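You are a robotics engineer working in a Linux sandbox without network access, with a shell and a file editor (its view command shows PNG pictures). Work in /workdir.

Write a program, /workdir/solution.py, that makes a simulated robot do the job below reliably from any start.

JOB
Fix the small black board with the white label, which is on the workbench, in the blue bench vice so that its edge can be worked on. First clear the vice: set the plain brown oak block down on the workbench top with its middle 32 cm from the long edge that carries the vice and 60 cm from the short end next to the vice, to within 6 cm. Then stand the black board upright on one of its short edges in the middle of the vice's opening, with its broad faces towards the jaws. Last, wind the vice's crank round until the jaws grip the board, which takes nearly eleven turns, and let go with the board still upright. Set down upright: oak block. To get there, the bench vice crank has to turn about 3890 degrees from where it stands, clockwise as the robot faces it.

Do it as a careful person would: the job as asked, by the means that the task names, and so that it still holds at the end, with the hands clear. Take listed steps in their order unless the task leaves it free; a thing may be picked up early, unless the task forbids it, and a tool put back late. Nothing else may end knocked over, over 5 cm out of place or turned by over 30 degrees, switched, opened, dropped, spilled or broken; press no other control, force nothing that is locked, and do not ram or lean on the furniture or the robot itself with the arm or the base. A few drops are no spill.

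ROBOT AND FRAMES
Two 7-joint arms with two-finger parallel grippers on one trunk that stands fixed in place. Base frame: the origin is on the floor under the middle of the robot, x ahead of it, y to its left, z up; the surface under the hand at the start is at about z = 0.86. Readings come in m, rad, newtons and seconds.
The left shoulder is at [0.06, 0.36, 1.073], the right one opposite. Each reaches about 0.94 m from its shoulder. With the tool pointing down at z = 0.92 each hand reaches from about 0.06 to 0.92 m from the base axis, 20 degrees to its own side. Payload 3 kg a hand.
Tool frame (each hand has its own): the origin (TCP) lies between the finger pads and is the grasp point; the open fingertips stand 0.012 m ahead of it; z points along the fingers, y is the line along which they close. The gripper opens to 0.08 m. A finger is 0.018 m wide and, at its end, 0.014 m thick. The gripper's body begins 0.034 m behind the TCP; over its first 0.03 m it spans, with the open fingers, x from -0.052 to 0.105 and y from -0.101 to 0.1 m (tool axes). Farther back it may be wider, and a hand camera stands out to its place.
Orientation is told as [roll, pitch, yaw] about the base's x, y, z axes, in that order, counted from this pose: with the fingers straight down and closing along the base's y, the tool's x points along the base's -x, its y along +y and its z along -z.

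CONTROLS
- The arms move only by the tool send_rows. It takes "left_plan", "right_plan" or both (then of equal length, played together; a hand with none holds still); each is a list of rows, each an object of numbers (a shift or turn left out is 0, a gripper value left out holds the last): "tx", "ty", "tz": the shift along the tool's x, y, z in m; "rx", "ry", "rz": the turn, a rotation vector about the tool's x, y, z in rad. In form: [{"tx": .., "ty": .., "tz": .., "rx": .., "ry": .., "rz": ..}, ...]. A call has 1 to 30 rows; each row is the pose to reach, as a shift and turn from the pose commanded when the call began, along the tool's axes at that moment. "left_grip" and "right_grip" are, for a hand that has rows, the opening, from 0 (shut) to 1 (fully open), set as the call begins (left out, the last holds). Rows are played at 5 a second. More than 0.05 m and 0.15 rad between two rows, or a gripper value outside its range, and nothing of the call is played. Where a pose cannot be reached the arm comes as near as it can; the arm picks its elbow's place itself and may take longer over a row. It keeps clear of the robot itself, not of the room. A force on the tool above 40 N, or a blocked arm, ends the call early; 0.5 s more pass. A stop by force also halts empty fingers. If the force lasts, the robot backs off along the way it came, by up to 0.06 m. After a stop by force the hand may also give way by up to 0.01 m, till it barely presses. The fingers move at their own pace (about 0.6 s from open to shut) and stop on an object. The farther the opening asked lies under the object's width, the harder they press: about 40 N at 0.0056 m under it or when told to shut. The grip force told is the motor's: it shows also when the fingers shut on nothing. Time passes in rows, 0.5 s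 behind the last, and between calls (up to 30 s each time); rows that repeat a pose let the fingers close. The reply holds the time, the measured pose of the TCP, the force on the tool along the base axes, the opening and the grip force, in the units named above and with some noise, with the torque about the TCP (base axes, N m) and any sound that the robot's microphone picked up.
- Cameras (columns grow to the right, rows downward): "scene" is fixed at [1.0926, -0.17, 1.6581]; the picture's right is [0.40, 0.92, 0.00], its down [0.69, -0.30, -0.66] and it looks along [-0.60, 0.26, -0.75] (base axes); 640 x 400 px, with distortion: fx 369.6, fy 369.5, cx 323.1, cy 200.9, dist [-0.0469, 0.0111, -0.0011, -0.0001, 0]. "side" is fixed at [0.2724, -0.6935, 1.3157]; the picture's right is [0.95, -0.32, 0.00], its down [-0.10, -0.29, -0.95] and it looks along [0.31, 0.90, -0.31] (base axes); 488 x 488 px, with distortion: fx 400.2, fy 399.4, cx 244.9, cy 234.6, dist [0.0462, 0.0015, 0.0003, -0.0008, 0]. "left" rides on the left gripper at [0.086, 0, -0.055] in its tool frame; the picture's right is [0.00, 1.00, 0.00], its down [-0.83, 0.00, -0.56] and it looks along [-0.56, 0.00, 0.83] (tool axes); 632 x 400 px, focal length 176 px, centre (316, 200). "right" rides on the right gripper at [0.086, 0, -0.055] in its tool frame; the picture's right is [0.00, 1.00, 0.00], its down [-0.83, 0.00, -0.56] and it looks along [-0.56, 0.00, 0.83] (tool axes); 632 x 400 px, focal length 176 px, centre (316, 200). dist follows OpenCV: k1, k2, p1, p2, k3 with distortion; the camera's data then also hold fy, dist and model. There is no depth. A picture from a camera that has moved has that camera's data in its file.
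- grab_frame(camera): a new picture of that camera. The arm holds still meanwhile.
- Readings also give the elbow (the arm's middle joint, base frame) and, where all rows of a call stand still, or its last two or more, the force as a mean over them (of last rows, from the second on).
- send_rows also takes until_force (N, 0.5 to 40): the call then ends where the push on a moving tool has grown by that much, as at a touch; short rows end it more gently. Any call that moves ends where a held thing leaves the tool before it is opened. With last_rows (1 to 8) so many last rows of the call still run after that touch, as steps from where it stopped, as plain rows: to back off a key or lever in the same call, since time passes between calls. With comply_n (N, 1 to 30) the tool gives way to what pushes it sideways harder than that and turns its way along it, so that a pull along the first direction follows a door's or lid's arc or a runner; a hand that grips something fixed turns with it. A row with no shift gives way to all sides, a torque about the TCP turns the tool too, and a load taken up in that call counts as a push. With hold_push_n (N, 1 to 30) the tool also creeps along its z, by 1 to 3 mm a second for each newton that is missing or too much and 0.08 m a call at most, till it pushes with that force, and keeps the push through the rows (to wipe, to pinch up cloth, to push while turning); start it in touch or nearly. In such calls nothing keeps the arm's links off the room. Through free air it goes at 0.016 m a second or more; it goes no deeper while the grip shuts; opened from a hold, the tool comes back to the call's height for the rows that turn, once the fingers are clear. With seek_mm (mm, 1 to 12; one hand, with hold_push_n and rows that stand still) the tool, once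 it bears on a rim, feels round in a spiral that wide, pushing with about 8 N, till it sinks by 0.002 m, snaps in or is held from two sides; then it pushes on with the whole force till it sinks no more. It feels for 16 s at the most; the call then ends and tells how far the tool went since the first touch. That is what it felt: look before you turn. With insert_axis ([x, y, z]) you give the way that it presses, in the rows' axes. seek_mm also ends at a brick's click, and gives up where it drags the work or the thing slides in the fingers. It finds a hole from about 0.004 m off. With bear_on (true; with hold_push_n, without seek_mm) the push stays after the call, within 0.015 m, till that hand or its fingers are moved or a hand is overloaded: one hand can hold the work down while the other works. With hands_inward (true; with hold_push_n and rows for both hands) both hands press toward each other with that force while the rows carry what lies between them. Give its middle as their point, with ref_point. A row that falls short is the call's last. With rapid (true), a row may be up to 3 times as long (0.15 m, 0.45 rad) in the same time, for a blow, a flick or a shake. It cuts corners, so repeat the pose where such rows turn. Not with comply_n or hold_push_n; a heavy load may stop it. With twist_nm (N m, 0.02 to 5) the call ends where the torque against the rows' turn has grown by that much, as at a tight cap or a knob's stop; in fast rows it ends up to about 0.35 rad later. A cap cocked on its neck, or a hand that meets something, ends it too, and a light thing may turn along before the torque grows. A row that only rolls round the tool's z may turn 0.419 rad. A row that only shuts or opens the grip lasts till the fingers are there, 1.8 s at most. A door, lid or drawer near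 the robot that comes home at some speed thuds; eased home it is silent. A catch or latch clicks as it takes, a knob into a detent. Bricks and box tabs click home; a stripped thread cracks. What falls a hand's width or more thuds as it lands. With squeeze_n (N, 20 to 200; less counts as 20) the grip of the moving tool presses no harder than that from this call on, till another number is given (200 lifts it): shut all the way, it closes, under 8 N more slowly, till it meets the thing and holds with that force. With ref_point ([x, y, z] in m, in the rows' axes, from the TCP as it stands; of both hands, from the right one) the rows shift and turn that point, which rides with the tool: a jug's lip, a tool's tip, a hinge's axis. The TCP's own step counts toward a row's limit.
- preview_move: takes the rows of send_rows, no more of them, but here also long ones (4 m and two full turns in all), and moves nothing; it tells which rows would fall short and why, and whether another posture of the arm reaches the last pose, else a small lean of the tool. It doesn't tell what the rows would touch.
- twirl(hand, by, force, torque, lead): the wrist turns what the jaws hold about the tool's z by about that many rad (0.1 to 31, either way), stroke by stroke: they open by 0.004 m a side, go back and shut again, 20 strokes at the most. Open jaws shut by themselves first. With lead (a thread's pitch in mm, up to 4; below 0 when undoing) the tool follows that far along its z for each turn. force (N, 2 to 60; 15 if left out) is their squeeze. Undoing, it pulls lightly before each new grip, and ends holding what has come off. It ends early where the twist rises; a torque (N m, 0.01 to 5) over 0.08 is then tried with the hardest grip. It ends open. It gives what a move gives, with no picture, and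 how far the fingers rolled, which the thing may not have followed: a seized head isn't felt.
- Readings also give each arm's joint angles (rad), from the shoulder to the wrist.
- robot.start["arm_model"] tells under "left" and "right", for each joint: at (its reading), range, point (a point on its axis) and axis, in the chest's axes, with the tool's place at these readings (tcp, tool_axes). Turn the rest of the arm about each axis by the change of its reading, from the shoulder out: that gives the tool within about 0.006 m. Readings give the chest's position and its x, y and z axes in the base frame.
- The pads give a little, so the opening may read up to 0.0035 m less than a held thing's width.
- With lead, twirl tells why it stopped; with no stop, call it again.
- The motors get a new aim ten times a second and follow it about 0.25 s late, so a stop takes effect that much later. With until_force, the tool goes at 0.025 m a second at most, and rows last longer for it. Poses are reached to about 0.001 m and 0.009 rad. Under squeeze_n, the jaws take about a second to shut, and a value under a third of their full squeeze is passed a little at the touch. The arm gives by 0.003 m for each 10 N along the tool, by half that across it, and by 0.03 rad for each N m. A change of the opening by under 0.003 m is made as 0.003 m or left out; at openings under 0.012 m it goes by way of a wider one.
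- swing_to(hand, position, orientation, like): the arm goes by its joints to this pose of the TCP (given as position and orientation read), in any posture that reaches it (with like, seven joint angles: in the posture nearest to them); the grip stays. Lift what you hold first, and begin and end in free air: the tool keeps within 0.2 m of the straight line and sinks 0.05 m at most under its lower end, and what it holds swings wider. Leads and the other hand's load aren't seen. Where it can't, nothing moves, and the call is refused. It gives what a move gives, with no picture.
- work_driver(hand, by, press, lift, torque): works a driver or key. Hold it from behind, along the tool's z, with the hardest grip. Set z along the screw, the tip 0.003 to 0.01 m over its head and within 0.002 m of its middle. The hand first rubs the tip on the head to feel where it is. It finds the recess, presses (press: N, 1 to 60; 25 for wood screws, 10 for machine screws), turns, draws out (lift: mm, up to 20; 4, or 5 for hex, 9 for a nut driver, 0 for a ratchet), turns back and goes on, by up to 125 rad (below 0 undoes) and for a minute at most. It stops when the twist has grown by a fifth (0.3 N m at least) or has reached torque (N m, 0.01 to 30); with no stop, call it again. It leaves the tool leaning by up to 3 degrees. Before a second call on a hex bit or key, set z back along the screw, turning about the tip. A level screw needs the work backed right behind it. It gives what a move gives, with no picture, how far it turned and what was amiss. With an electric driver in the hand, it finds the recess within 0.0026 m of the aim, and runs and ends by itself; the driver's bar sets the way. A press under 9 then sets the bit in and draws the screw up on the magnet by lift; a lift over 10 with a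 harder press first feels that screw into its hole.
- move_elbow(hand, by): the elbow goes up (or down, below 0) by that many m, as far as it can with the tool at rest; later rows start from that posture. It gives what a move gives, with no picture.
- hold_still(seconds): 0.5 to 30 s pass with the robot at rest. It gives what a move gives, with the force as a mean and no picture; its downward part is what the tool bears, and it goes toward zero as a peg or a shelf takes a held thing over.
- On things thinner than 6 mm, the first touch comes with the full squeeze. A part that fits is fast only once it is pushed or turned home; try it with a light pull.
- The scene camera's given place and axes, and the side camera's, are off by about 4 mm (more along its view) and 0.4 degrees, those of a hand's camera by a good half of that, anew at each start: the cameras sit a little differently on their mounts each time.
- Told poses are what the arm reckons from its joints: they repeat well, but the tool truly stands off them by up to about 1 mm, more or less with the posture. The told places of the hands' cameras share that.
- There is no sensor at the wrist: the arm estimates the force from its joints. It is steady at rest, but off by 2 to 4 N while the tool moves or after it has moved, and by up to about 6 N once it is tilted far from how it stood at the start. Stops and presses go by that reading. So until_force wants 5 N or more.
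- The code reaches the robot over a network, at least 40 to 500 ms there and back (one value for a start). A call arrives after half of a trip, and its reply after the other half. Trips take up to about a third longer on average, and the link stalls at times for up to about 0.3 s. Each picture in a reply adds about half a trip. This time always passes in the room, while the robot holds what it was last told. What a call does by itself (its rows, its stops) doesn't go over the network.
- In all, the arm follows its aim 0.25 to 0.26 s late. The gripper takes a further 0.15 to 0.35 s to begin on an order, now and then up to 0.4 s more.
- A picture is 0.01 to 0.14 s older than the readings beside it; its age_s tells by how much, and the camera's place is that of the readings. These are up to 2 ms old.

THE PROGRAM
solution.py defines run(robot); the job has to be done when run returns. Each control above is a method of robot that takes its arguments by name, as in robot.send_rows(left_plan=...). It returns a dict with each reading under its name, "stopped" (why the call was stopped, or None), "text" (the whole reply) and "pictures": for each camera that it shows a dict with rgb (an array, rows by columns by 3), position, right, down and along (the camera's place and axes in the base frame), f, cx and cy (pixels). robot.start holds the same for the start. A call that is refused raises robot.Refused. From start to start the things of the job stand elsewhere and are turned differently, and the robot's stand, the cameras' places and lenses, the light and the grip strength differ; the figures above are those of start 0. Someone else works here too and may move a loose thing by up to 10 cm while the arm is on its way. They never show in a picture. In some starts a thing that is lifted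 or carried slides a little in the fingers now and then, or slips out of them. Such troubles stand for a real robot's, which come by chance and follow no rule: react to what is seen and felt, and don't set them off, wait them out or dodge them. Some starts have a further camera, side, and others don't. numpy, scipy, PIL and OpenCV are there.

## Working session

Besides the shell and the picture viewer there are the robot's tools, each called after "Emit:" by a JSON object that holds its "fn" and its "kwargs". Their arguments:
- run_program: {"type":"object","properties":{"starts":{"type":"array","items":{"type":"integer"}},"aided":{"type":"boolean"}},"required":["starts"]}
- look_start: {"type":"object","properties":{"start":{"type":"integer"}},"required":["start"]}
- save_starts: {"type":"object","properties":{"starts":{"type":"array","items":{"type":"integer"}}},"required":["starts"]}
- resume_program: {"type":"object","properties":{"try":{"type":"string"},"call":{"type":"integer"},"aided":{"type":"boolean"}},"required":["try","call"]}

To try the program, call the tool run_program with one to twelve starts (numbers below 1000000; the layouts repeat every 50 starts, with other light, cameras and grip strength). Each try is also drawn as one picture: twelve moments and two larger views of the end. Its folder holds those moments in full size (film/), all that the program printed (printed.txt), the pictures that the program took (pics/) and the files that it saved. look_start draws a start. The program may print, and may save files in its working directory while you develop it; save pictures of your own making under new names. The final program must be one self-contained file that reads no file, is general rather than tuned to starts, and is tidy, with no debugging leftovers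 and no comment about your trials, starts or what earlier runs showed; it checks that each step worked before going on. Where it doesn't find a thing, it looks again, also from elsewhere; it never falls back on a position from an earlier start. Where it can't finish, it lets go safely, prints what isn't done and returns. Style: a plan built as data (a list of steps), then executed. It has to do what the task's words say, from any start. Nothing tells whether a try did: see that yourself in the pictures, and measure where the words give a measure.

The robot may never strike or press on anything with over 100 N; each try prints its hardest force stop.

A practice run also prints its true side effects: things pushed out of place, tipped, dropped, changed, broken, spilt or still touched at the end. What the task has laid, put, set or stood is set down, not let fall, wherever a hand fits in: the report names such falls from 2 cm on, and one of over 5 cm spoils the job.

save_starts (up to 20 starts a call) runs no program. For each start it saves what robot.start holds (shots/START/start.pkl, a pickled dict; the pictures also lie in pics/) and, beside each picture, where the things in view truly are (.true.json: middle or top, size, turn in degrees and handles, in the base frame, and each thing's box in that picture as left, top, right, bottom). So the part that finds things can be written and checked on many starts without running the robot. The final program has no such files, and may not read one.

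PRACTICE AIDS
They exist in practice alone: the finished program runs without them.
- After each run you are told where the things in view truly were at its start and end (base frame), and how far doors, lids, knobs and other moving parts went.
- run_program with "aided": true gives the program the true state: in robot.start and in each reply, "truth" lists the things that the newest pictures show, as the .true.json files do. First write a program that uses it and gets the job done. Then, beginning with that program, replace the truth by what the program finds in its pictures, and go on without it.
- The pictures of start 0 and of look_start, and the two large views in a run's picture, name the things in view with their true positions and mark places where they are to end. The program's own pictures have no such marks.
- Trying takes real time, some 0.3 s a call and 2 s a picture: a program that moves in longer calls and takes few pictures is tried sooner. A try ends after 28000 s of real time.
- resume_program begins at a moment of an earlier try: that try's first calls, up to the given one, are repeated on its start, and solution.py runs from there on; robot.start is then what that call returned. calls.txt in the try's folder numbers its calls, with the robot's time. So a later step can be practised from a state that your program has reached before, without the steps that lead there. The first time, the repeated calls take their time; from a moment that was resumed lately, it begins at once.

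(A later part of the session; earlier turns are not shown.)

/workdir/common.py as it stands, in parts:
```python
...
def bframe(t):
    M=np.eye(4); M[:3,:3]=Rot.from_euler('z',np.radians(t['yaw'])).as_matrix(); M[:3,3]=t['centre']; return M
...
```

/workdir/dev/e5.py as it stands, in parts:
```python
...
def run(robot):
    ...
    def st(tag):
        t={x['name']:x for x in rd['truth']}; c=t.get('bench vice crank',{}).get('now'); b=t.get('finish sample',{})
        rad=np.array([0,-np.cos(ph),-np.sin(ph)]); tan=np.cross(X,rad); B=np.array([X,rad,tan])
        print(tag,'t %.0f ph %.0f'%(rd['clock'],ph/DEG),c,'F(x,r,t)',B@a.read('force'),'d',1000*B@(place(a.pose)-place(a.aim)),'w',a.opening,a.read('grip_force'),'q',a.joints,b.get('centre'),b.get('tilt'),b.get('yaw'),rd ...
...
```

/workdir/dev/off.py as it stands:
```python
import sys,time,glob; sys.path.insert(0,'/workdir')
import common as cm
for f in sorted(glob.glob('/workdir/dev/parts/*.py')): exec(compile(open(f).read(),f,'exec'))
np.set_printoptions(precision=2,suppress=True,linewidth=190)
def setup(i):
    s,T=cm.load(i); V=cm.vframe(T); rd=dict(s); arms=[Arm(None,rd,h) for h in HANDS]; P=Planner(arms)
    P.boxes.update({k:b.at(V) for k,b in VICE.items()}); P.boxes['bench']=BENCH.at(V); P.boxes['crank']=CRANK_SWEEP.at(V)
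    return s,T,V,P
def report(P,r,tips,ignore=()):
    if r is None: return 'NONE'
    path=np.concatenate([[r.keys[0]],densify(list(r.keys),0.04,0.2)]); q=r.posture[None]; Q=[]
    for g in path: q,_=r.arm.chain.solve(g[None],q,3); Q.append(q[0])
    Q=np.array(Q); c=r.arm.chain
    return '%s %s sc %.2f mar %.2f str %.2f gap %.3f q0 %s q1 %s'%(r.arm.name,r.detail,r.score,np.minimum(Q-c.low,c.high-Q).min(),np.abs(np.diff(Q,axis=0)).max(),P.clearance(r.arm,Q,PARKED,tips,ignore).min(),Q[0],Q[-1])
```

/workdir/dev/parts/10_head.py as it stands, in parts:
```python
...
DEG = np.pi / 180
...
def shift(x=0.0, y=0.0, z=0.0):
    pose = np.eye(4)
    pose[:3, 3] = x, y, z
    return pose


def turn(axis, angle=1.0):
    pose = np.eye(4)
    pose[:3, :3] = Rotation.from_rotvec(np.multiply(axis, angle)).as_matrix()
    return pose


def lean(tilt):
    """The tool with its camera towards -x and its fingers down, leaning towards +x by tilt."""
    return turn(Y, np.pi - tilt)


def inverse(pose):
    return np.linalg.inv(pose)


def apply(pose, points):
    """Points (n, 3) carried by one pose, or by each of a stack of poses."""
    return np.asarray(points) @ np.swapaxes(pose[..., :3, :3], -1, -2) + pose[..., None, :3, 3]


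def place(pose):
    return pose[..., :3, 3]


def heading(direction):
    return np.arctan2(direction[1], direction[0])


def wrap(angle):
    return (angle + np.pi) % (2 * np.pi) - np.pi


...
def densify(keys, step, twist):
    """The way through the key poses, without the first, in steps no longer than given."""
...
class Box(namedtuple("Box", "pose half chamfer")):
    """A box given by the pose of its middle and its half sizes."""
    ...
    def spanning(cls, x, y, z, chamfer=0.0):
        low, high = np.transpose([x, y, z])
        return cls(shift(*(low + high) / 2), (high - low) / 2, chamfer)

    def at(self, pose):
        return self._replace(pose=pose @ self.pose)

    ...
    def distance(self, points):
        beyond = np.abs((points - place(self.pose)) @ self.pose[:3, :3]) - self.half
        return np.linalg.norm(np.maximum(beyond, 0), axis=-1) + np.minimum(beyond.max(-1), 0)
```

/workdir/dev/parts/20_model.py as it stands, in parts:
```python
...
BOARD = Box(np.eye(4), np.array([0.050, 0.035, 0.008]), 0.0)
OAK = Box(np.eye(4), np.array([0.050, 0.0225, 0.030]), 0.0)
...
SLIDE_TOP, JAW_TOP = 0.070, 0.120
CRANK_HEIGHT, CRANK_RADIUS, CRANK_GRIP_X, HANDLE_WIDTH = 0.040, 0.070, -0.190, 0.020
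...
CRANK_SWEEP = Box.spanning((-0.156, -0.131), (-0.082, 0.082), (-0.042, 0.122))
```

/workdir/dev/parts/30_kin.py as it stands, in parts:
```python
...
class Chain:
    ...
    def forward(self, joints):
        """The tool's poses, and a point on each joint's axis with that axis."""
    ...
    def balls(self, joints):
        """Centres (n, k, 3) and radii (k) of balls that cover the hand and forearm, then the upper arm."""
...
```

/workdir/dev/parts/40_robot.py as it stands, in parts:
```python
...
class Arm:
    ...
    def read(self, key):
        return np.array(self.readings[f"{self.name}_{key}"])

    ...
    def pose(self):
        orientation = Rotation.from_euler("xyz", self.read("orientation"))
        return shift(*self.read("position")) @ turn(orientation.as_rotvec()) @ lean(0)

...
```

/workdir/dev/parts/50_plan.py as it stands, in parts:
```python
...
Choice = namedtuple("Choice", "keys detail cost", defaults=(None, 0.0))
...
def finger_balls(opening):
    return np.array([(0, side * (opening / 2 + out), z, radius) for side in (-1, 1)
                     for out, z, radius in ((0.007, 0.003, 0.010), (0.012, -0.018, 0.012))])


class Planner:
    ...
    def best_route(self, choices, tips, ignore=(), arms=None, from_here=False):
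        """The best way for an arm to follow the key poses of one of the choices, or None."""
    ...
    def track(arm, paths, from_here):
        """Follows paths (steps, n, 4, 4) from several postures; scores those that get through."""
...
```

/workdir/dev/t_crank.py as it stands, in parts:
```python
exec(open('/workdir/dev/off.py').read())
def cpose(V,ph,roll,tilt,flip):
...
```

```bash
cd /workdir; cat > dev/parts/55_routes.py <<'EOF'


# ---------------------------------------------------------------- key poses of the motions

def up(pose, height):
    return shift(z=height) @ pose


def back(pose, distance):
    return pose @ shift(z=-distance)


def level(position, yaw):
    return shift(*position) @ turn(Z, yaw)


def yaw_of(pose):
    return heading(pose[:3, 0])


def oak_keys(oak, goal, end, tilt, spin):
    """Stand off, grasp across the width, lift, cross over, set down and draw away."""
    hold = turn(Z, end) @ shift(z=0.008) @ lean(tilt)
    grasp, rest = oak @ hold, level(goal, yaw_of(oak) + spin) @ hold
    height = max(grasp[2, 3], rest[2, 3] + JAW_TOP) + 0.035
    return [up(grasp, 0.085), grasp, up(grasp, height - grasp[2, 3]), up(rest, height - rest[2, 3]),
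            rest, up(rest, 0.12)]


def board_hold(tilt):
    """The tool in the board's frame: near the end that goes up, leaning towards the other end."""
    return shift(0.035, 0, BOARD.half[2]) @ lean(-tilt)


def standing(vice, side):
    """The board upright in the middle of the open jaws."""
    return vice @ shift(z=SLIDE_TOP + BOARD.half[0]) @ turn(Z, side) @ turn(Y, -90 * DEG)


def board_keys(board, vice, end, tilt, side, long_way):
    """Stand off, grasp, lift, turn upright on the way, come down into the vice and draw away."""
    grasp, rest = board @ turn(Z, end) @ board_hold(tilt), standing(vice, side) @ board_hold(tilt)
    spin = wrap(yaw_of(vice) + side - yaw_of(board) - end)
    spin -= long_way * np.copysign(2 * np.pi, spin)
    over = up(rest, 0.085)
    middle = level([*(place(grasp) + place(over))[:2] / 2, over[2, 3]], yaw_of(board) + end + spin / 2) @ lean(0)
    return [up(grasp, 0.06), grasp, up(grasp, 0.135), middle, over, rest, up(back(rest, 0.035), 0.06)]


def slide_keys(stations, facing, tilt):
    """Stand off, set the fingertips on the board, take it through the stations and lift off."""
    tip = 0.012 * np.cos(tilt) + 0.009 * np.sin(tilt)
    keys = [station @ shift(z=BOARD.half[2] + tip) @ turn(Z, facing) @ lean(tilt) for station in stations]
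    return [up(keys[0], 0.08), *keys, up(keys[-1], 0.10)]


def on_handle(vice, phase, roll, tilt, flip):
    """The tool across the crank's handle; the phase grows clockwise as the robot sees it."""
    handle = shift(CRANK_GRIP_X, -CRANK_RADIUS * np.cos(phase), CRANK_HEIGHT - CRANK_RADIUS * np.sin(phase))
    return vice @ handle @ turn(X, roll) @ lean(tilt) @ turn(Z, flip)


def crank_keys(vice, phase, span, roll, tilt, flip):
    """Stand off, then one turn in strokes; the hand rolls with the handle and back between strokes."""
    keys = [on_handle(vice, phase + (stroke + part) * span, roll + part * span, tilt, flip)
            for stroke in range(round(2 * np.pi / span)) for part in (0, 0.5, 1)]
    return [back(keys[0], 0.06), *keys]


def choices(build, *ranges, cost=lambda *detail: 0.0):
    return [Choice(build(*detail), detail, cost(*detail)) for detail in product(*ranges)]
EOF
cat > dev/t_pick.py <<'EOF'
exec(open('/workdir/dev/off.py').read())
tips=finger_balls(0.08)
for i in range(40):
    s,T,V,P=setup(i)
    oak=V@shift(0,0,0.15); B=cm.bframe(T['finish sample']); goal=apply(V,[[0.23,-0.42,0.03]])[0]
    P.boxes['drawer']=Box.spanning((-0.05,0.17),(-0.625,-0.535),(0,0.05)).at(V)
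    P.boxes['board']=BOARD.at(B); t=time.time()
    ch=choices(lambda *d:oak_keys(oak,goal,*d),(0,np.pi),np.radians([-20,0,15,30]),np.radians([-90,-45,0,45,90]),cost=lambda e,t,s:0.05*abs(s)+0.1*abs(t))
    r=P.best_route(ch,tips); t1=time.time()-t
    o=r and (r.arm.name,np.degrees(r.detail),round(r.score,2))
    P.boxes['oak']=OAK.at(level(goal,yaw_of(V)+(r.detail[2] if r else 0))); t=time.time()
    ch=choices(lambda *d:board_keys(B,V,*d),(0,np.pi),np.radians([32,40,48]),(0,np.pi),(0,1),cost=lambda e,t,s,l:0.1*l)
    r=P.best_route(ch,tips,ignore=('board',))
    Bv=inverse(V)@B
    print(i,'vy %.2f'%V[1,3],'B',Bv[:2,3],round(yaw_of(Bv)/DEG),'oak',o,'| pick',r and (r.arm.name,np.degrees(r.detail[:3]),r.detail[3],round(r.score,2)),'%.1f %.1fs'%(t1,time.time()-t))
EOF
timeout 550 python3 dev/t_pick.py | sed 's/np.float64//g; s/array//g' | cut -c1-170
```

```text
0 vy 0.27 B [ 0.24 -0.21] -126 oak ('right', ([ 0., 30.,  0.]), (0.11)) | pick None 0.2 0.1s
1 vy 0.22 B [ 0.26 -0.25] 103 oak ('right', ([ 0., 15.,  0.]), (0.21)) | pick None 0.2 0.1s
2 vy 0.22 B [ 0.32 -0.03] 84 oak ('right', ([ 0., 15.,  0.]), (0.21)) | pick None 0.2 0.1s
3 vy 0.22 B [ 0.24 -0.27] -65 oak ('right', ([ 0., 15.,  0.]), (0.21)) | pick ('left', ([180.,  48., 180.]), 1, (-0.4)) 0.2 0.1s
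4 vy 0.22 B [ 0.21 -0.21] 178 oak ('right', ([ 0., 15.,  0.]), (0.21)) | pick None 0.2 0.2s
5 vy 0.27 B [ 0.07 -0.28] -134 oak ('right', ([ 0., 30.,  0.]), (0.11)) | pick ('left', ([  0.,  48., 180.]), 0, (-0.24)) 0.2 0.3s
6 vy 0.27 B [ 0.26 -0.07] 153 oak ('right', ([ 0., 30.,  0.]), (0.12)) | pick None 0.2 0.1s
7 vy 0.22 B [ 0.32 -0.12] 25 oak ('right', ([ 0., 15.,  0.]), (0.21)) | pick ('left', ([180.,  48., 180.]), 0, (-0.25)) 0.2 0.2s
8 vy 0.22 B [ 0.35 -0.46] -111 oak ('right', ([ 0., 15.,  0.]), (0.21)) | pick None 0.2 0.1s
9 vy -0.26 B [ 0.31 -0.28] 60 oak ('right', ([0., 0., 0.]), (0.19)) | pick ('right', ([  0.,  48., 180.]), 0, (-0.27)) 0.2 0.4s
10 vy 0.22 B [ 0.12 -0.43] -82 oak ('right', ([ 0., 15.,  0.]), (0.2)) | pick ('left', ([180.,  48., 180.]), 1, (-0.37)) 0.2 0.4s
11 vy 0.22 B [-0.03 -0.4 ] 70 oak ('right', ([ 0., 15.,  0.]), (0.21)) | pick ('left', ([  0.,  48., 180.]), 1, (-0.35)) 0.2 0.4s
12 vy 0.27 B [ 0.07 -0.36] -40 oak ('right', ([ 0., 30., 90.]), (0.02)) | pick None 0.2 0.4s
13 vy -0.26 B [ 0.19 -0.23] -47 oak ('right', ([0., 0., 0.]), (0.19)) | pick ('right', ([  0.,  48., 180.]), 1, (-0.34)) 0.2 0.5s
14 vy -0.12 B [ 0.02 -0.23] -72 oak ('right', ([0., 0., 0.]), (0.21)) | pick None 0.2 0.3s
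15 vy -0.23 B [ 0.22 -0.14] 118 oak ('right', ([0., 0., 0.]), (0.2)) | pick ('right', ([180.,  48., 180.]), 1, (-0.35)) 0.2 0.4s
16 vy 0.27 B [ 0.21 -0.22] -67 oak ('right', ([ 0., 30.,  0.]), (0.11)) | pick None 0.2 0.2s
17 vy -0.12 B [ 0.05 -0.14] 177 oak ('right', ([0., 0., 0.]), (0.22)) | pick None 0.2 0.4s
18 vy 0.22 B [ 0.21 -0.29] -136 oak ('right', ([ 0., 15.,  0.]), (0.2)) | pick None 0.2 0.1s
19 vy 0.22 B [ 0.3  -0.12] -162 oak ('right', ([ 0., 15.,  0.]), (0.21)) | pick None 0.2 0.2s
20 vy 0.22 B [ 0.31 -0.12] -162 oak ('right', ([ 0., 15.,  0.]), (0.21)) | pick None 0.2 0.2s
21 vy -0.26 B [ 0.19 -0.12] 179 oak ('right', ([0., 0., 0.]), (0.19)) | pick ('right', ([180.,  48., 180.]), 1, (-0.33)) 0.2 0.5s
22 vy 0.22 B [-0.03 -0.2 ] 15 oak ('right', ([ 0., 15.,  0.]), (0.2)) | pick ('left', ([180.,  48., 180.]), 0, (-0.28)) 0.2 0.3s
23 vy -0.05 B [ 0.04 -0.3 ] -30 oak ('right', ([  0.,  30., -45.]), (0.05)) | pick None 0.1 0.4s
24 vy -0.23 B [ 0.22 -0.16] 3 oak ('right', ([180.,   0.,   0.]), (0.2)) | pick ('right', ([180.,  48., 180.]), 0, (-0.33)) 0.2 0.3s
25 vy 0.22 B [ 0.19 -0.18] -118 oak ('right', ([ 0., 15.,  0.]), (0.2)) | pick ('left', ([  0.,  48., 180.]), 0, (-0.48)) 0.2 0.2s
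26 vy 0.22 B [ 0.18 -0.21] -140 oak ('right', ([ 0., 15.,  0.]), (0.21)) | pick ('left', ([  0.,  48., 180.]), 0, (-0.25)) 0.2 0.2s
27 vy 0.27 B [ 0.11 -0.15] -161 oak ('right', ([ 0., 30.,  0.]), (0.11)) | pick None 0.2 0.2s
28 vy 0.22 B [ 0.  -0.4] -44 oak ('right', ([ 0., 15.,  0.]), (0.2)) | pick None 0.2 0.3s
29 vy -0.23 B [ 0.27 -0.02] 79 oak ('right', ([0., 0., 0.]), (0.2)) | pick ('right', ([180.,  48., 180.]), 1, (-0.39)) 0.2 0.1s
30 vy 0.22 B [0.27 0.07] 125 oak ('right', ([ 0., 15.,  0.]), (0.21)) | pick ('left', ([  0.,  48., 180.]), 1, (-0.38)) 0.2 0.2s
31 vy 0.22 B [ 0.11 -0.41] -122 oak ('right', ([ 0., 15.,  0.]), (0.2)) | pick None 0.2 0.2s
32 vy 0.27 B [0.2  0.04] -83 oak ('right', ([ 0., 30.,  0.]), (0.11)) | pick None 0.2 0.2s
33 vy 0.22 B [ 0.15 -0.14] -12 oak ('right', ([ 0., 15.,  0.]), (0.2)) | pick None 0.2 0.1s
34 vy -0.23 B [ 0.18 -0.1 ] 42 oak ('right', ([180.,   0.,   0.]), (0.2)) | pick None 0.2 0.1s
35 vy 0.27 B [ 0.32 -0.21] 62 oak ('right', ([ 0., 30.,  0.]), (0.11)) | pick None 0.2 0.1s
36 vy 0.22 B [ 0.04 -0.25] 67 oak ('right', ([ 0., 15.,  0.]), (0.21)) | pick ('left', ([180.,  48., 180.]), 0, (-0.22)) 0.2 0.3s
37 vy -0.26 B [ 0.15 -0.17] 79 oak ('right', ([0., 0., 0.]), (0.2)) | pick ('right', ([180.,  48., 180.]), 1, (-0.39)) 0.2 0.4s
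38 vy 0.22 B [ 0.05 -0.32] 172 oak ('right', ([ 0., 15.,  0.]), (0.21)) | pick ('left', ([  0.,  48., 180.]), 0, (-0.34)) 0.2 0.3s
39 vy 0.27 B [ 0.13 -0.24] 2 oak ('right', ([ 0., 30.,  0.]), (0.12)) | pick ('left', ([180.,  48., 180.]), 0, (-0.35)) 0.2 0.2s
```

```bash
cd /workdir; cat > dev/t_pick2.py <<'EOF'
exec(open('/workdir/dev/off.py').read())
tips=finger_balls(0.08); seen=set()
for i in range(40):
    s,T,V,P=setup(i); B=cm.bframe(T['finish sample']); key=tuple(np.round(V[:2,3],2))
    if key in seen: continue
    seen.add(key); print('start',i,np.array(key))
    for a in P.arms:
      for side in (0,np.pi):
        for tl in (40,48):
            ch=[Choice(board_keys(B,V,0,tl*DEG,side,0)[4:],(round(side),tl))]
            r=P.best_route(ch,tips,arms=[a]); 
            if r: print('  ',report(P,r,tips)[:110])
out=[]
for i in range(40):
    s,T,V,P=setup(i); B=cm.bframe(T['finish sample']); goal=apply(V,[[0.23,-0.42,0.03]])[0]
    P.boxes['drawer']=Box.spanning((-0.05,0.17),(-0.625,-0.535),(0,0.05)).at(V); P.boxes['oak']=OAK.at(level(goal,yaw_of(V)))
    o=[]
    for a in P.arms:
        ch=choices(lambda e,t:board_keys(B,V,e,t,0,0)[:3],(0,np.pi),np.radians([40,48]))
        r=P.best_route(ch,tips,arms=[a]); o.append('%s'%(r and round(r.score,2)))
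    out.append('%d:%s'%(i,'/'.join(o)))
print('  '.join(out))
EOF
timeout 550 python3 dev/t_pick2.py | sed 's/np.float64//g; s/array//g'
```

```text
start 0 [0.59 0.27]
   left (3, 48) sc -0.23 mar 0.56 str 0.14 gap 0.010 q0 [ 0.07  0.5   0.08  1.28  0.07  2.09 -2.98] q1 [ 0.07  0.
start 1 [0.59 0.22]
   left (3, 48) sc -0.24 mar 0.49 str 0.15 gap 0.010 q0 [ 0.14  0.54  0.07  1.23  0.13  2.1  -2.9 ] q1 [ 0.14  0.
start 9 [ 0.57 -0.26]
   right (3, 48) sc -0.23 mar 1.08 str 0.07 gap 0.010 q0 [-0.03  0.23  0.02  1.71  0.49  1.75 -2.43] q1 [-0.05  0
start 14 [ 0.71 -0.12]
start 15 [ 0.61 -0.23]
   right (3, 48) sc -0.23 mar 0.91 str 0.08 gap 0.010 q0 [ 0.02  0.35  0.01  1.55  0.52  1.76 -2.36] q1 [ 0.    0
start 23 [ 0.78 -0.05]
0:None/-0.25  1:-0.21/None  2:None/None  3:-0.28/None  4:-0.2/-0.08  5:-0.02/-0.34  6:None/None  7:-0.05/None  8:None/None  9:None/-0.01  10:-0.25/-0.16  11:-0.05/-0.0  12:None/-0.06  13:None/-0.02  14:None/-0.07  15:None/-0.04  16:-0.22/None  17:None/None  18:None/None  19:-0.27/-0.53  20:None/None  21:None/-0.01  22:0.15/-0.04  23:-0.2/-0.02  24:None/-0.01  25:-0.24/-0.2  26:-0.05/-0.49  27:None/-0.15  28:-0.46/-0.07  29:None/-0.08  30:-0.05/None  31:None/None  32:None/None  33:None/None  34:None/None  35:None/None  36:-0.02/-0.08  37:None/-0.08  38:-0.12/-0.1  39:-0.12/-0.14
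```

```bash
cd /workdir; cat > dev/t_pick3.py <<'EOF'
exec(open('/workdir/dev/off.py').read())
tips=finger_balls(0.08)
for i in (0,9,14):
    s,T,V,P=setup(i); B=cm.bframe(T['finish sample'])
    for a in P.arms:
      for tl in (40,48):
        keys=board_keys(B,V,0,tl*DEG,0,0)[4:]
        path=np.concatenate([[keys[0]],densify(keys,0.04,0.2)])[:,None]
        ow,tr,sc=P.track(a,path,False)
        print(i,a.name,tl,len(ow),sc)
        if len(ow):
            t=tr[np.argmax(sc)]; c,r=a.chain.balls(t); tc=apply(a.chain.forward(t)[0],tips[:,:3])
            print('    ',t[0],t[2],{k:(round(float((b.distance(c)-r).min()),3),int((b.distance(c)-r).min(0).argmin()),round(float((b.distance(tc)-tips[:,3]).min()),3)) for k,b in P.boxes.items() if (b.distance(c[:,:-5])-r[:-5]).min()<0.02})
EOF
timeout 550 python3 dev/t_pick3.py
```

```text
0 left 40 0 []
0 left 48 1 [-0.32]
     [ 0.93 -0.39 -0.81  2.5  -1.14  0.34  1.05] [ 0.87 -0.21 -0.82  2.51 -1.35  0.16  1.28] {'crank': (0.001, 12, 0.108)}
0 right 40 6 [0.16 0.18 0.18 0.18 0.18 0.15]
     [ 1.09  0.67 -0.16  1.24 -0.83  0.88  1.43] [ 1.1   0.71 -0.18  1.3  -0.87  0.8   1.52] {'crank': (-0.01, 13, 0.106)}
0 right 48 6 [0.16 0.19 0.19 0.2  0.2  0.16]
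     [ 1.01  0.69 -0.04  1.16 -0.71  0.96  1.3 ] [ 1.01  0.73 -0.06  1.23 -0.74  0.87  1.38] {'crank': (0.001, 12, 0.108)}
9 left 40 2 [-0.2  -0.22]
     [ 1.64  0.71 -0.88  1.59  1.06  0.29 -0.56] [ 1.56  0.75 -0.75  1.59  1.18  0.2  -0.69] {'crank': (-0.01, 13, 0.106)}
9 left 48 9 [ 0.11 -0.02 -0.06 -0.06 -0.06 -0.04 -0.06 -0.03  0.08]
     [ 1.65  0.73 -0.96  1.54  0.92  0.5  -0.41] [ 1.6   0.78 -0.87  1.57  1.01  0.4  -0.49] {'crank': (0.001, 12, 0.108)}
9 right 40 1 [0.13]
     [-0.99 -0.84  1.27  2.48  0.06  0.51  1.09] [-1.07 -0.85  1.41  2.53  0.07  0.4   1.16] {'crank': (-0.01, 13, 0.106)}
9 right 48 6 [-0.23 -0.26 -0.12 -0.13  0.14 -0.06]
     [-0.91 -0.65  1.17  2.43 -0.07  0.6   1.13] [-1.02 -0.64  1.32  2.49 -0.09  0.48  1.21] {'crank': (0.001, 12, 0.108)}
14 left 40 3 [ 0.04 -0.17 -0.24]
     [ 1.23  0.63 -0.72  1.55  1.23  0.4  -0.98] [ 1.18  0.69 -0.63  1.55  1.37  0.34 -1.13] {'crank': (-0.01, 13, 0.106)}
14 left 48 9 [ 0.11  0.11  0.    0.04 -0.   -0.03 -0.01 -0.04  0.02]
     [ 1.27  0.68 -0.82  1.49  1.04  0.57 -0.78] [ 1.23  0.72 -0.75  1.52  1.14  0.49 -0.88] {'crank': (0.001, 12, 0.108)}
14 right 40 6 [ 0.14  0.14 -0.05 -0.11 -0.23 -0.27]
     [ 1.54  0.77 -1.29  1.76 -0.13  0.8   1.34] [ 1.51  0.83 -1.23  1.81 -0.1   0.71  1.39] {'crank': (-0.01, 13, 0.106)}
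14 right 48 6 [ 0.15  0.15  0.16  0.1  -0.05 -0.1 ]
     [ 0.87  0.36 -0.42  1.68 -0.67  1.01  1.61] [ 0.86  0.42 -0.42  1.73 -0.69  0.91  1.68] {'crank': (0.001, 12, 0.108)}
```

```bash
cd /workdir; cat >> dev/parts/20_model.py <<'EOF'
CRANK = {
    "crank arm": Box.spanning((-0.155, -0.131), (-0.080, 0.013), (-0.012, 0.012)),
    "crank handle": Box.spanning((-0.216, -0.146), (-0.081, -0.059), (-0.011, 0.011)),
}
EOF
python3 - <<'EOF'
p='/workdir/dev/off.py'; s=open(p).read()
s=s.replace("P.boxes['crank']=CRANK_SWEEP.at(V)","P.boxes.update({k:b.at(V@shift(z=CRANK_HEIGHT)) for k,b in CRANK.items()})")
open(p,'w').write(s)
EOF
timeout 550 python3 dev/t_pick2.py | sed 's/np.float64//g; s/array//g' | grep -v "^0:"; timeout 550 python3 dev/t_pick.py | sed 's/np.float64//g; s/array//g; s/oak.*|//' | cut -c1-170
```

```text
start 0 [0.59 0.27]
   left (0, 48) sc -0.37 mar 0.07 str 0.22 gap 0.031 q0 [ 0.93 -0.39 -0.81  2.5  -1.14  0.34  1.05] q1 [ 0.87 -0.
   left (3, 48) sc -0.23 mar 0.56 str 0.14 gap 0.010 q0 [ 0.07  0.5   0.08  1.28  0.07  2.09 -2.98] q1 [ 0.07  0.
   right (0, 40) sc 0.05 mar 0.51 str 0.05 gap 0.023 q0 [ 1.09  0.67 -0.16  1.24 -0.83  0.88  1.43] q1 [ 1.13  0.
   right (0, 48) sc 0.20 mar 0.61 str 0.05 gap 0.031 q0 [ 1.01  0.69 -0.04  1.16 -0.71  0.96  1.3 ] q1 [ 1.03  0.
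start 1 [0.59 0.22]
   left (0, 48) sc -0.20 mar 0.15 str 0.17 gap 0.031 q0 [ 1.05 -0.35 -0.8   2.46 -1.16  0.4   1.16] q1 [ 1.01 -0.
   left (3, 48) sc -0.24 mar 0.49 str 0.15 gap 0.010 q0 [ 0.14  0.54  0.07  1.23  0.13  2.1  -2.9 ] q1 [ 0.14  0.
   right (0, 40) sc 0.03 mar 0.43 str 0.05 gap 0.023 q0 [ 1.02  0.51 -0.11  1.48 -0.93  0.8   1.5 ] q1 [ 1.06  0.
   right (0, 48) sc 0.19 mar 0.59 str 0.05 gap 0.031 q0 [ 0.92  0.52  0.02  1.42 -0.79  0.87  1.35] q1 [ 0.94  0.
start 9 [ 0.57 -0.26]
   left (0, 40) sc -0.34 mar 0.15 str 0.08 gap 0.023 q0 [ 1.64  0.71 -0.88  1.59  1.06  0.29 -0.56] q1 [ 1.69  0.
   left (0, 48) sc 0.11 mar 0.36 str 0.06 gap 0.031 q0 [ 1.65  0.73 -0.96  1.54  0.92  0.5  -0.41] q1 [ 1.72  0.6
   right (0, 40) sc -0.01 mar 0.34 str 0.09 gap 0.023 q0 [-0.99 -0.84  1.27  2.48  0.06  0.51  1.09] q1 [-0.91 -0
   right (0, 48) sc 0.14 mar 0.42 str 0.10 gap 0.031 q0 [-0.91 -0.65  1.17  2.43 -0.07  0.6   1.13] q1 [-0.83 -0.
   right (3, 48) sc -0.23 mar 1.08 str 0.07 gap 0.010 q0 [-0.03  0.23  0.02  1.71  0.49  1.75 -2.43] q1 [-0.05  0
start 14 [ 0.71 -0.12]
   left (0, 40) sc -0.10 mar 0.31 str 0.08 gap 0.023 q0 [ 1.23  0.63 -0.72  1.55  1.23  0.4  -0.98] q1 [ 1.26  0.
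   left (0, 48) sc 0.11 mar 0.46 str 0.06 gap 0.031 q0 [ 1.27  0.68 -0.82  1.49  1.04  0.57 -0.78] q1 [ 1.32  0.6
   right (0, 40) sc 0.00 mar 0.67 str 0.05 gap 0.023 q0 [ 1.54  0.77 -1.29  1.76 -0.13  0.8   1.34] q1 [ 1.6   0.
   right (0, 48) sc 0.16 mar 0.36 str 0.06 gap 0.031 q0 [ 0.87  0.36 -0.42  1.68 -0.67  1.01  1.61] q1 [ 0.9   0.
start 15 [ 0.61 -0.23]
   left (0, 40) sc -0.32 mar 0.17 str 0.09 gap 0.023 q0 [ 1.54  0.67 -0.83  1.6   1.11  0.3  -0.69] q1 [ 1.58  0.
   left (0, 48) sc 0.11 mar 0.36 str 0.06 gap 0.031 q0 [ 1.57  0.7  -0.92  1.55  0.95  0.5  -0.52] q1 [ 1.63  0.6
   right (0, 40) sc -0.04 mar 0.42 str 0.11 gap 0.023 q0 [-1.03 -0.53  1.33  2.3  -0.47  0.63  1.5 ] q1 [-0.93 -0
   right (0, 48) sc -0.11 mar 0.17 str 0.06 gap 0.031 q0 [ 0.48 -0.09 -0.07  2.21 -0.9   0.93  1.73] q1 [ 0.5  -0
   right (3, 48) sc -0.23 mar 0.91 str 0.08 gap 0.010 q0 [ 0.02  0.35  0.01  1.55  0.52  1.76 -2.36] q1 [ 0.    0
start 23 [ 0.78 -0.05]
   left (0, 40) sc -0.03 mar 0.44 str 0.07 gap 0.023 q0 [ 1.02  0.69 -0.68  1.42  1.26  0.53 -1.08] q1 [ 1.04  0.
   left (0, 48) sc 0.18 mar 0.37 str 0.06 gap 0.031 q0 [ 0.69  0.6  -0.24  1.4   0.65  0.51 -0.71] q1 [ 0.69  0.5
   right (0, 40) sc 0.03 mar 0.35 str 0.05 gap 0.023 q0 [ 0.75  0.71 -0.27  1.16 -0.74  1.18  1.6 ] q1 [ 0.79  0.
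   right (0, 48) sc 0.18 mar 0.40 str 0.05 gap 0.031 q0 [ 0.55  0.71  0.02  1.09 -0.77  1.26  1.57] q1 [ 0.58  0.
0 vy 0.27 B [ 0.24 -0.21] -126  pick None 0.2 0.1s
1 vy 0.22 B [ 0.26 -0.25] 103  pick ('left', ([ 0., 48.,  0.]), 0, (-0.72)) 0.2 0.1s
2 vy 0.22 B [ 0.32 -0.03] 84  pick None 0.2 0.1s
3 vy 0.22 B [ 0.24 -0.27] -65  pick ('left', ([180.,  48., 180.]), 1, (-0.4)) 0.2 0.1s
4 vy 0.22 B [ 0.21 -0.21] 178  pick None 0.2 0.2s
5 vy 0.27 B [ 0.07 -0.28] -134  pick ('left', ([  0.,  48., 180.]), 0, (-0.24)) 0.2 0.3s
6 vy 0.27 B [ 0.26 -0.07] 153  pick None 0.2 0.1s
7 vy 0.22 B [ 0.32 -0.12] 25  pick ('left', ([180.,  48., 180.]), 0, (-0.25)) 0.2 0.2s
8 vy 0.22 B [ 0.35 -0.46] -111  pick None 0.2 0.1s
9 vy -0.26 B [ 0.31 -0.28] 60  pick ('right', ([ 0., 40.,  0.]), 0, (-0.12)) 0.2 0.4s
10 vy 0.22 B [ 0.12 -0.43] -82  pick ('right', ([180.,  40.,   0.]), 0, (-0.19)) 0.2 0.4s
11 vy 0.22 B [-0.03 -0.4 ] 70  pick ('right', ([ 0., 40.,  0.]), 0, (-0.05)) 0.2 0.4s
12 vy 0.27 B [ 0.07 -0.36] -40  pick ('right', ([180.,  40.,   0.]), 0, (-0.09)) 0.2 0.3s
13 vy -0.26 B [ 0.19 -0.23] -47  pick ('right', ([ 0., 40.,  0.]), 0, (-0.09)) 0.2 0.4s
14 vy -0.12 B [ 0.02 -0.23] -72  pick ('right', ([180.,  32.,   0.]), 0, (-0.11)) 0.2 0.2s
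15 vy -0.23 B [ 0.22 -0.14] 118  pick ('right', ([180.,  48., 180.]), 1, (-0.35)) 0.2 0.4s
16 vy 0.27 B [ 0.21 -0.22] -67  pick ('left', ([180.,  40.,   0.]), 0, (-0.8)) 0.2 0.2s
17 vy -0.12 B [ 0.05 -0.14] 177  pick None 0.2 0.3s
18 vy 0.22 B [ 0.21 -0.29] -136  pick None 0.2 0.1s
19 vy 0.22 B [ 0.3  -0.12] -162  pick None 0.2 0.2s
20 vy 0.22 B [ 0.31 -0.12] -162  pick None 0.2 0.2s
21 vy -0.26 B [ 0.19 -0.12] 179  pick ('right', ([180.,  40.,   0.]), 0, (-0.09)) 0.2 0.4s
22 vy 0.22 B [-0.03 -0.2 ] 15  pick ('right', ([180.,  48.,   0.]), 1, (-0.2)) 0.2 0.3s
23 vy -0.05 B [ 0.04 -0.3 ] -30  pick ('right', ([ 0., 40.,  0.]), 0, (-0.04)) 0.1 0.3s
24 vy -0.23 B [ 0.22 -0.16] 3  pick ('right', ([ 0., 32.,  0.]), 0, (-0.19)) 0.2 0.3s
25 vy 0.22 B [ 0.19 -0.18] -118  pick ('left', ([  0.,  48., 180.]), 0, (-0.48)) 0.2 0.2s
26 vy 0.22 B [ 0.18 -0.21] -140  pick ('left', ([  0.,  48., 180.]), 0, (-0.25)) 0.2 0.2s
27 vy 0.27 B [ 0.11 -0.15] -161  pick ('left', ([  0.,  48., 180.]), 0, (-0.29)) 0.2 0.2s
28 vy 0.22 B [ 0.  -0.4] -44  pick ('right', ([180.,  40.,   0.]), 0, (-0.09)) 0.2 0.3s
29 vy -0.23 B [ 0.27 -0.02] 79  pick ('right', ([180.,  48., 180.]), 1, (-0.39)) 0.2 0.1s
30 vy 0.22 B [0.27 0.07] 125  pick ('left', ([  0.,  48., 180.]), 1, (-0.38)) 0.2 0.2s
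31 vy 0.22 B [ 0.11 -0.41] -122  pick ('right', ([ 0., 32.,  0.]), 0, (-0.29)) 0.2 0.2s
32 vy 0.27 B [0.2  0.04] -83  pick None 0.2 0.2s
33 vy 0.22 B [ 0.15 -0.14] -12  pick None 0.2 0.1s
34 vy -0.23 B [ 0.18 -0.1 ] 42  pick ('right', ([ 0., 32.,  0.]), 0, (-0.17)) 0.2 0.1s
35 vy 0.27 B [ 0.32 -0.21] 62  pick None 0.2 0.1s
36 vy 0.22 B [ 0.04 -0.25] 67  pick ('right', ([180.,  40.,   0.]), 0, (-0.13)) 0.2 0.3s
37 vy -0.26 B [ 0.15 -0.17] 79  pick ('right', ([180.,  40.,   0.]), 0, (-0.16)) 0.2 0.4s
38 vy 0.22 B [ 0.05 -0.32] 172  pick ('right', ([ 0., 40.,  0.]), 0, (-0.11)) 0.2 0.3s
39 vy 0.27 B [ 0.13 -0.24] 2  pick ('left', ([180.,  48., 180.]), 0, (-0.35)) 0.2 0.2s
```

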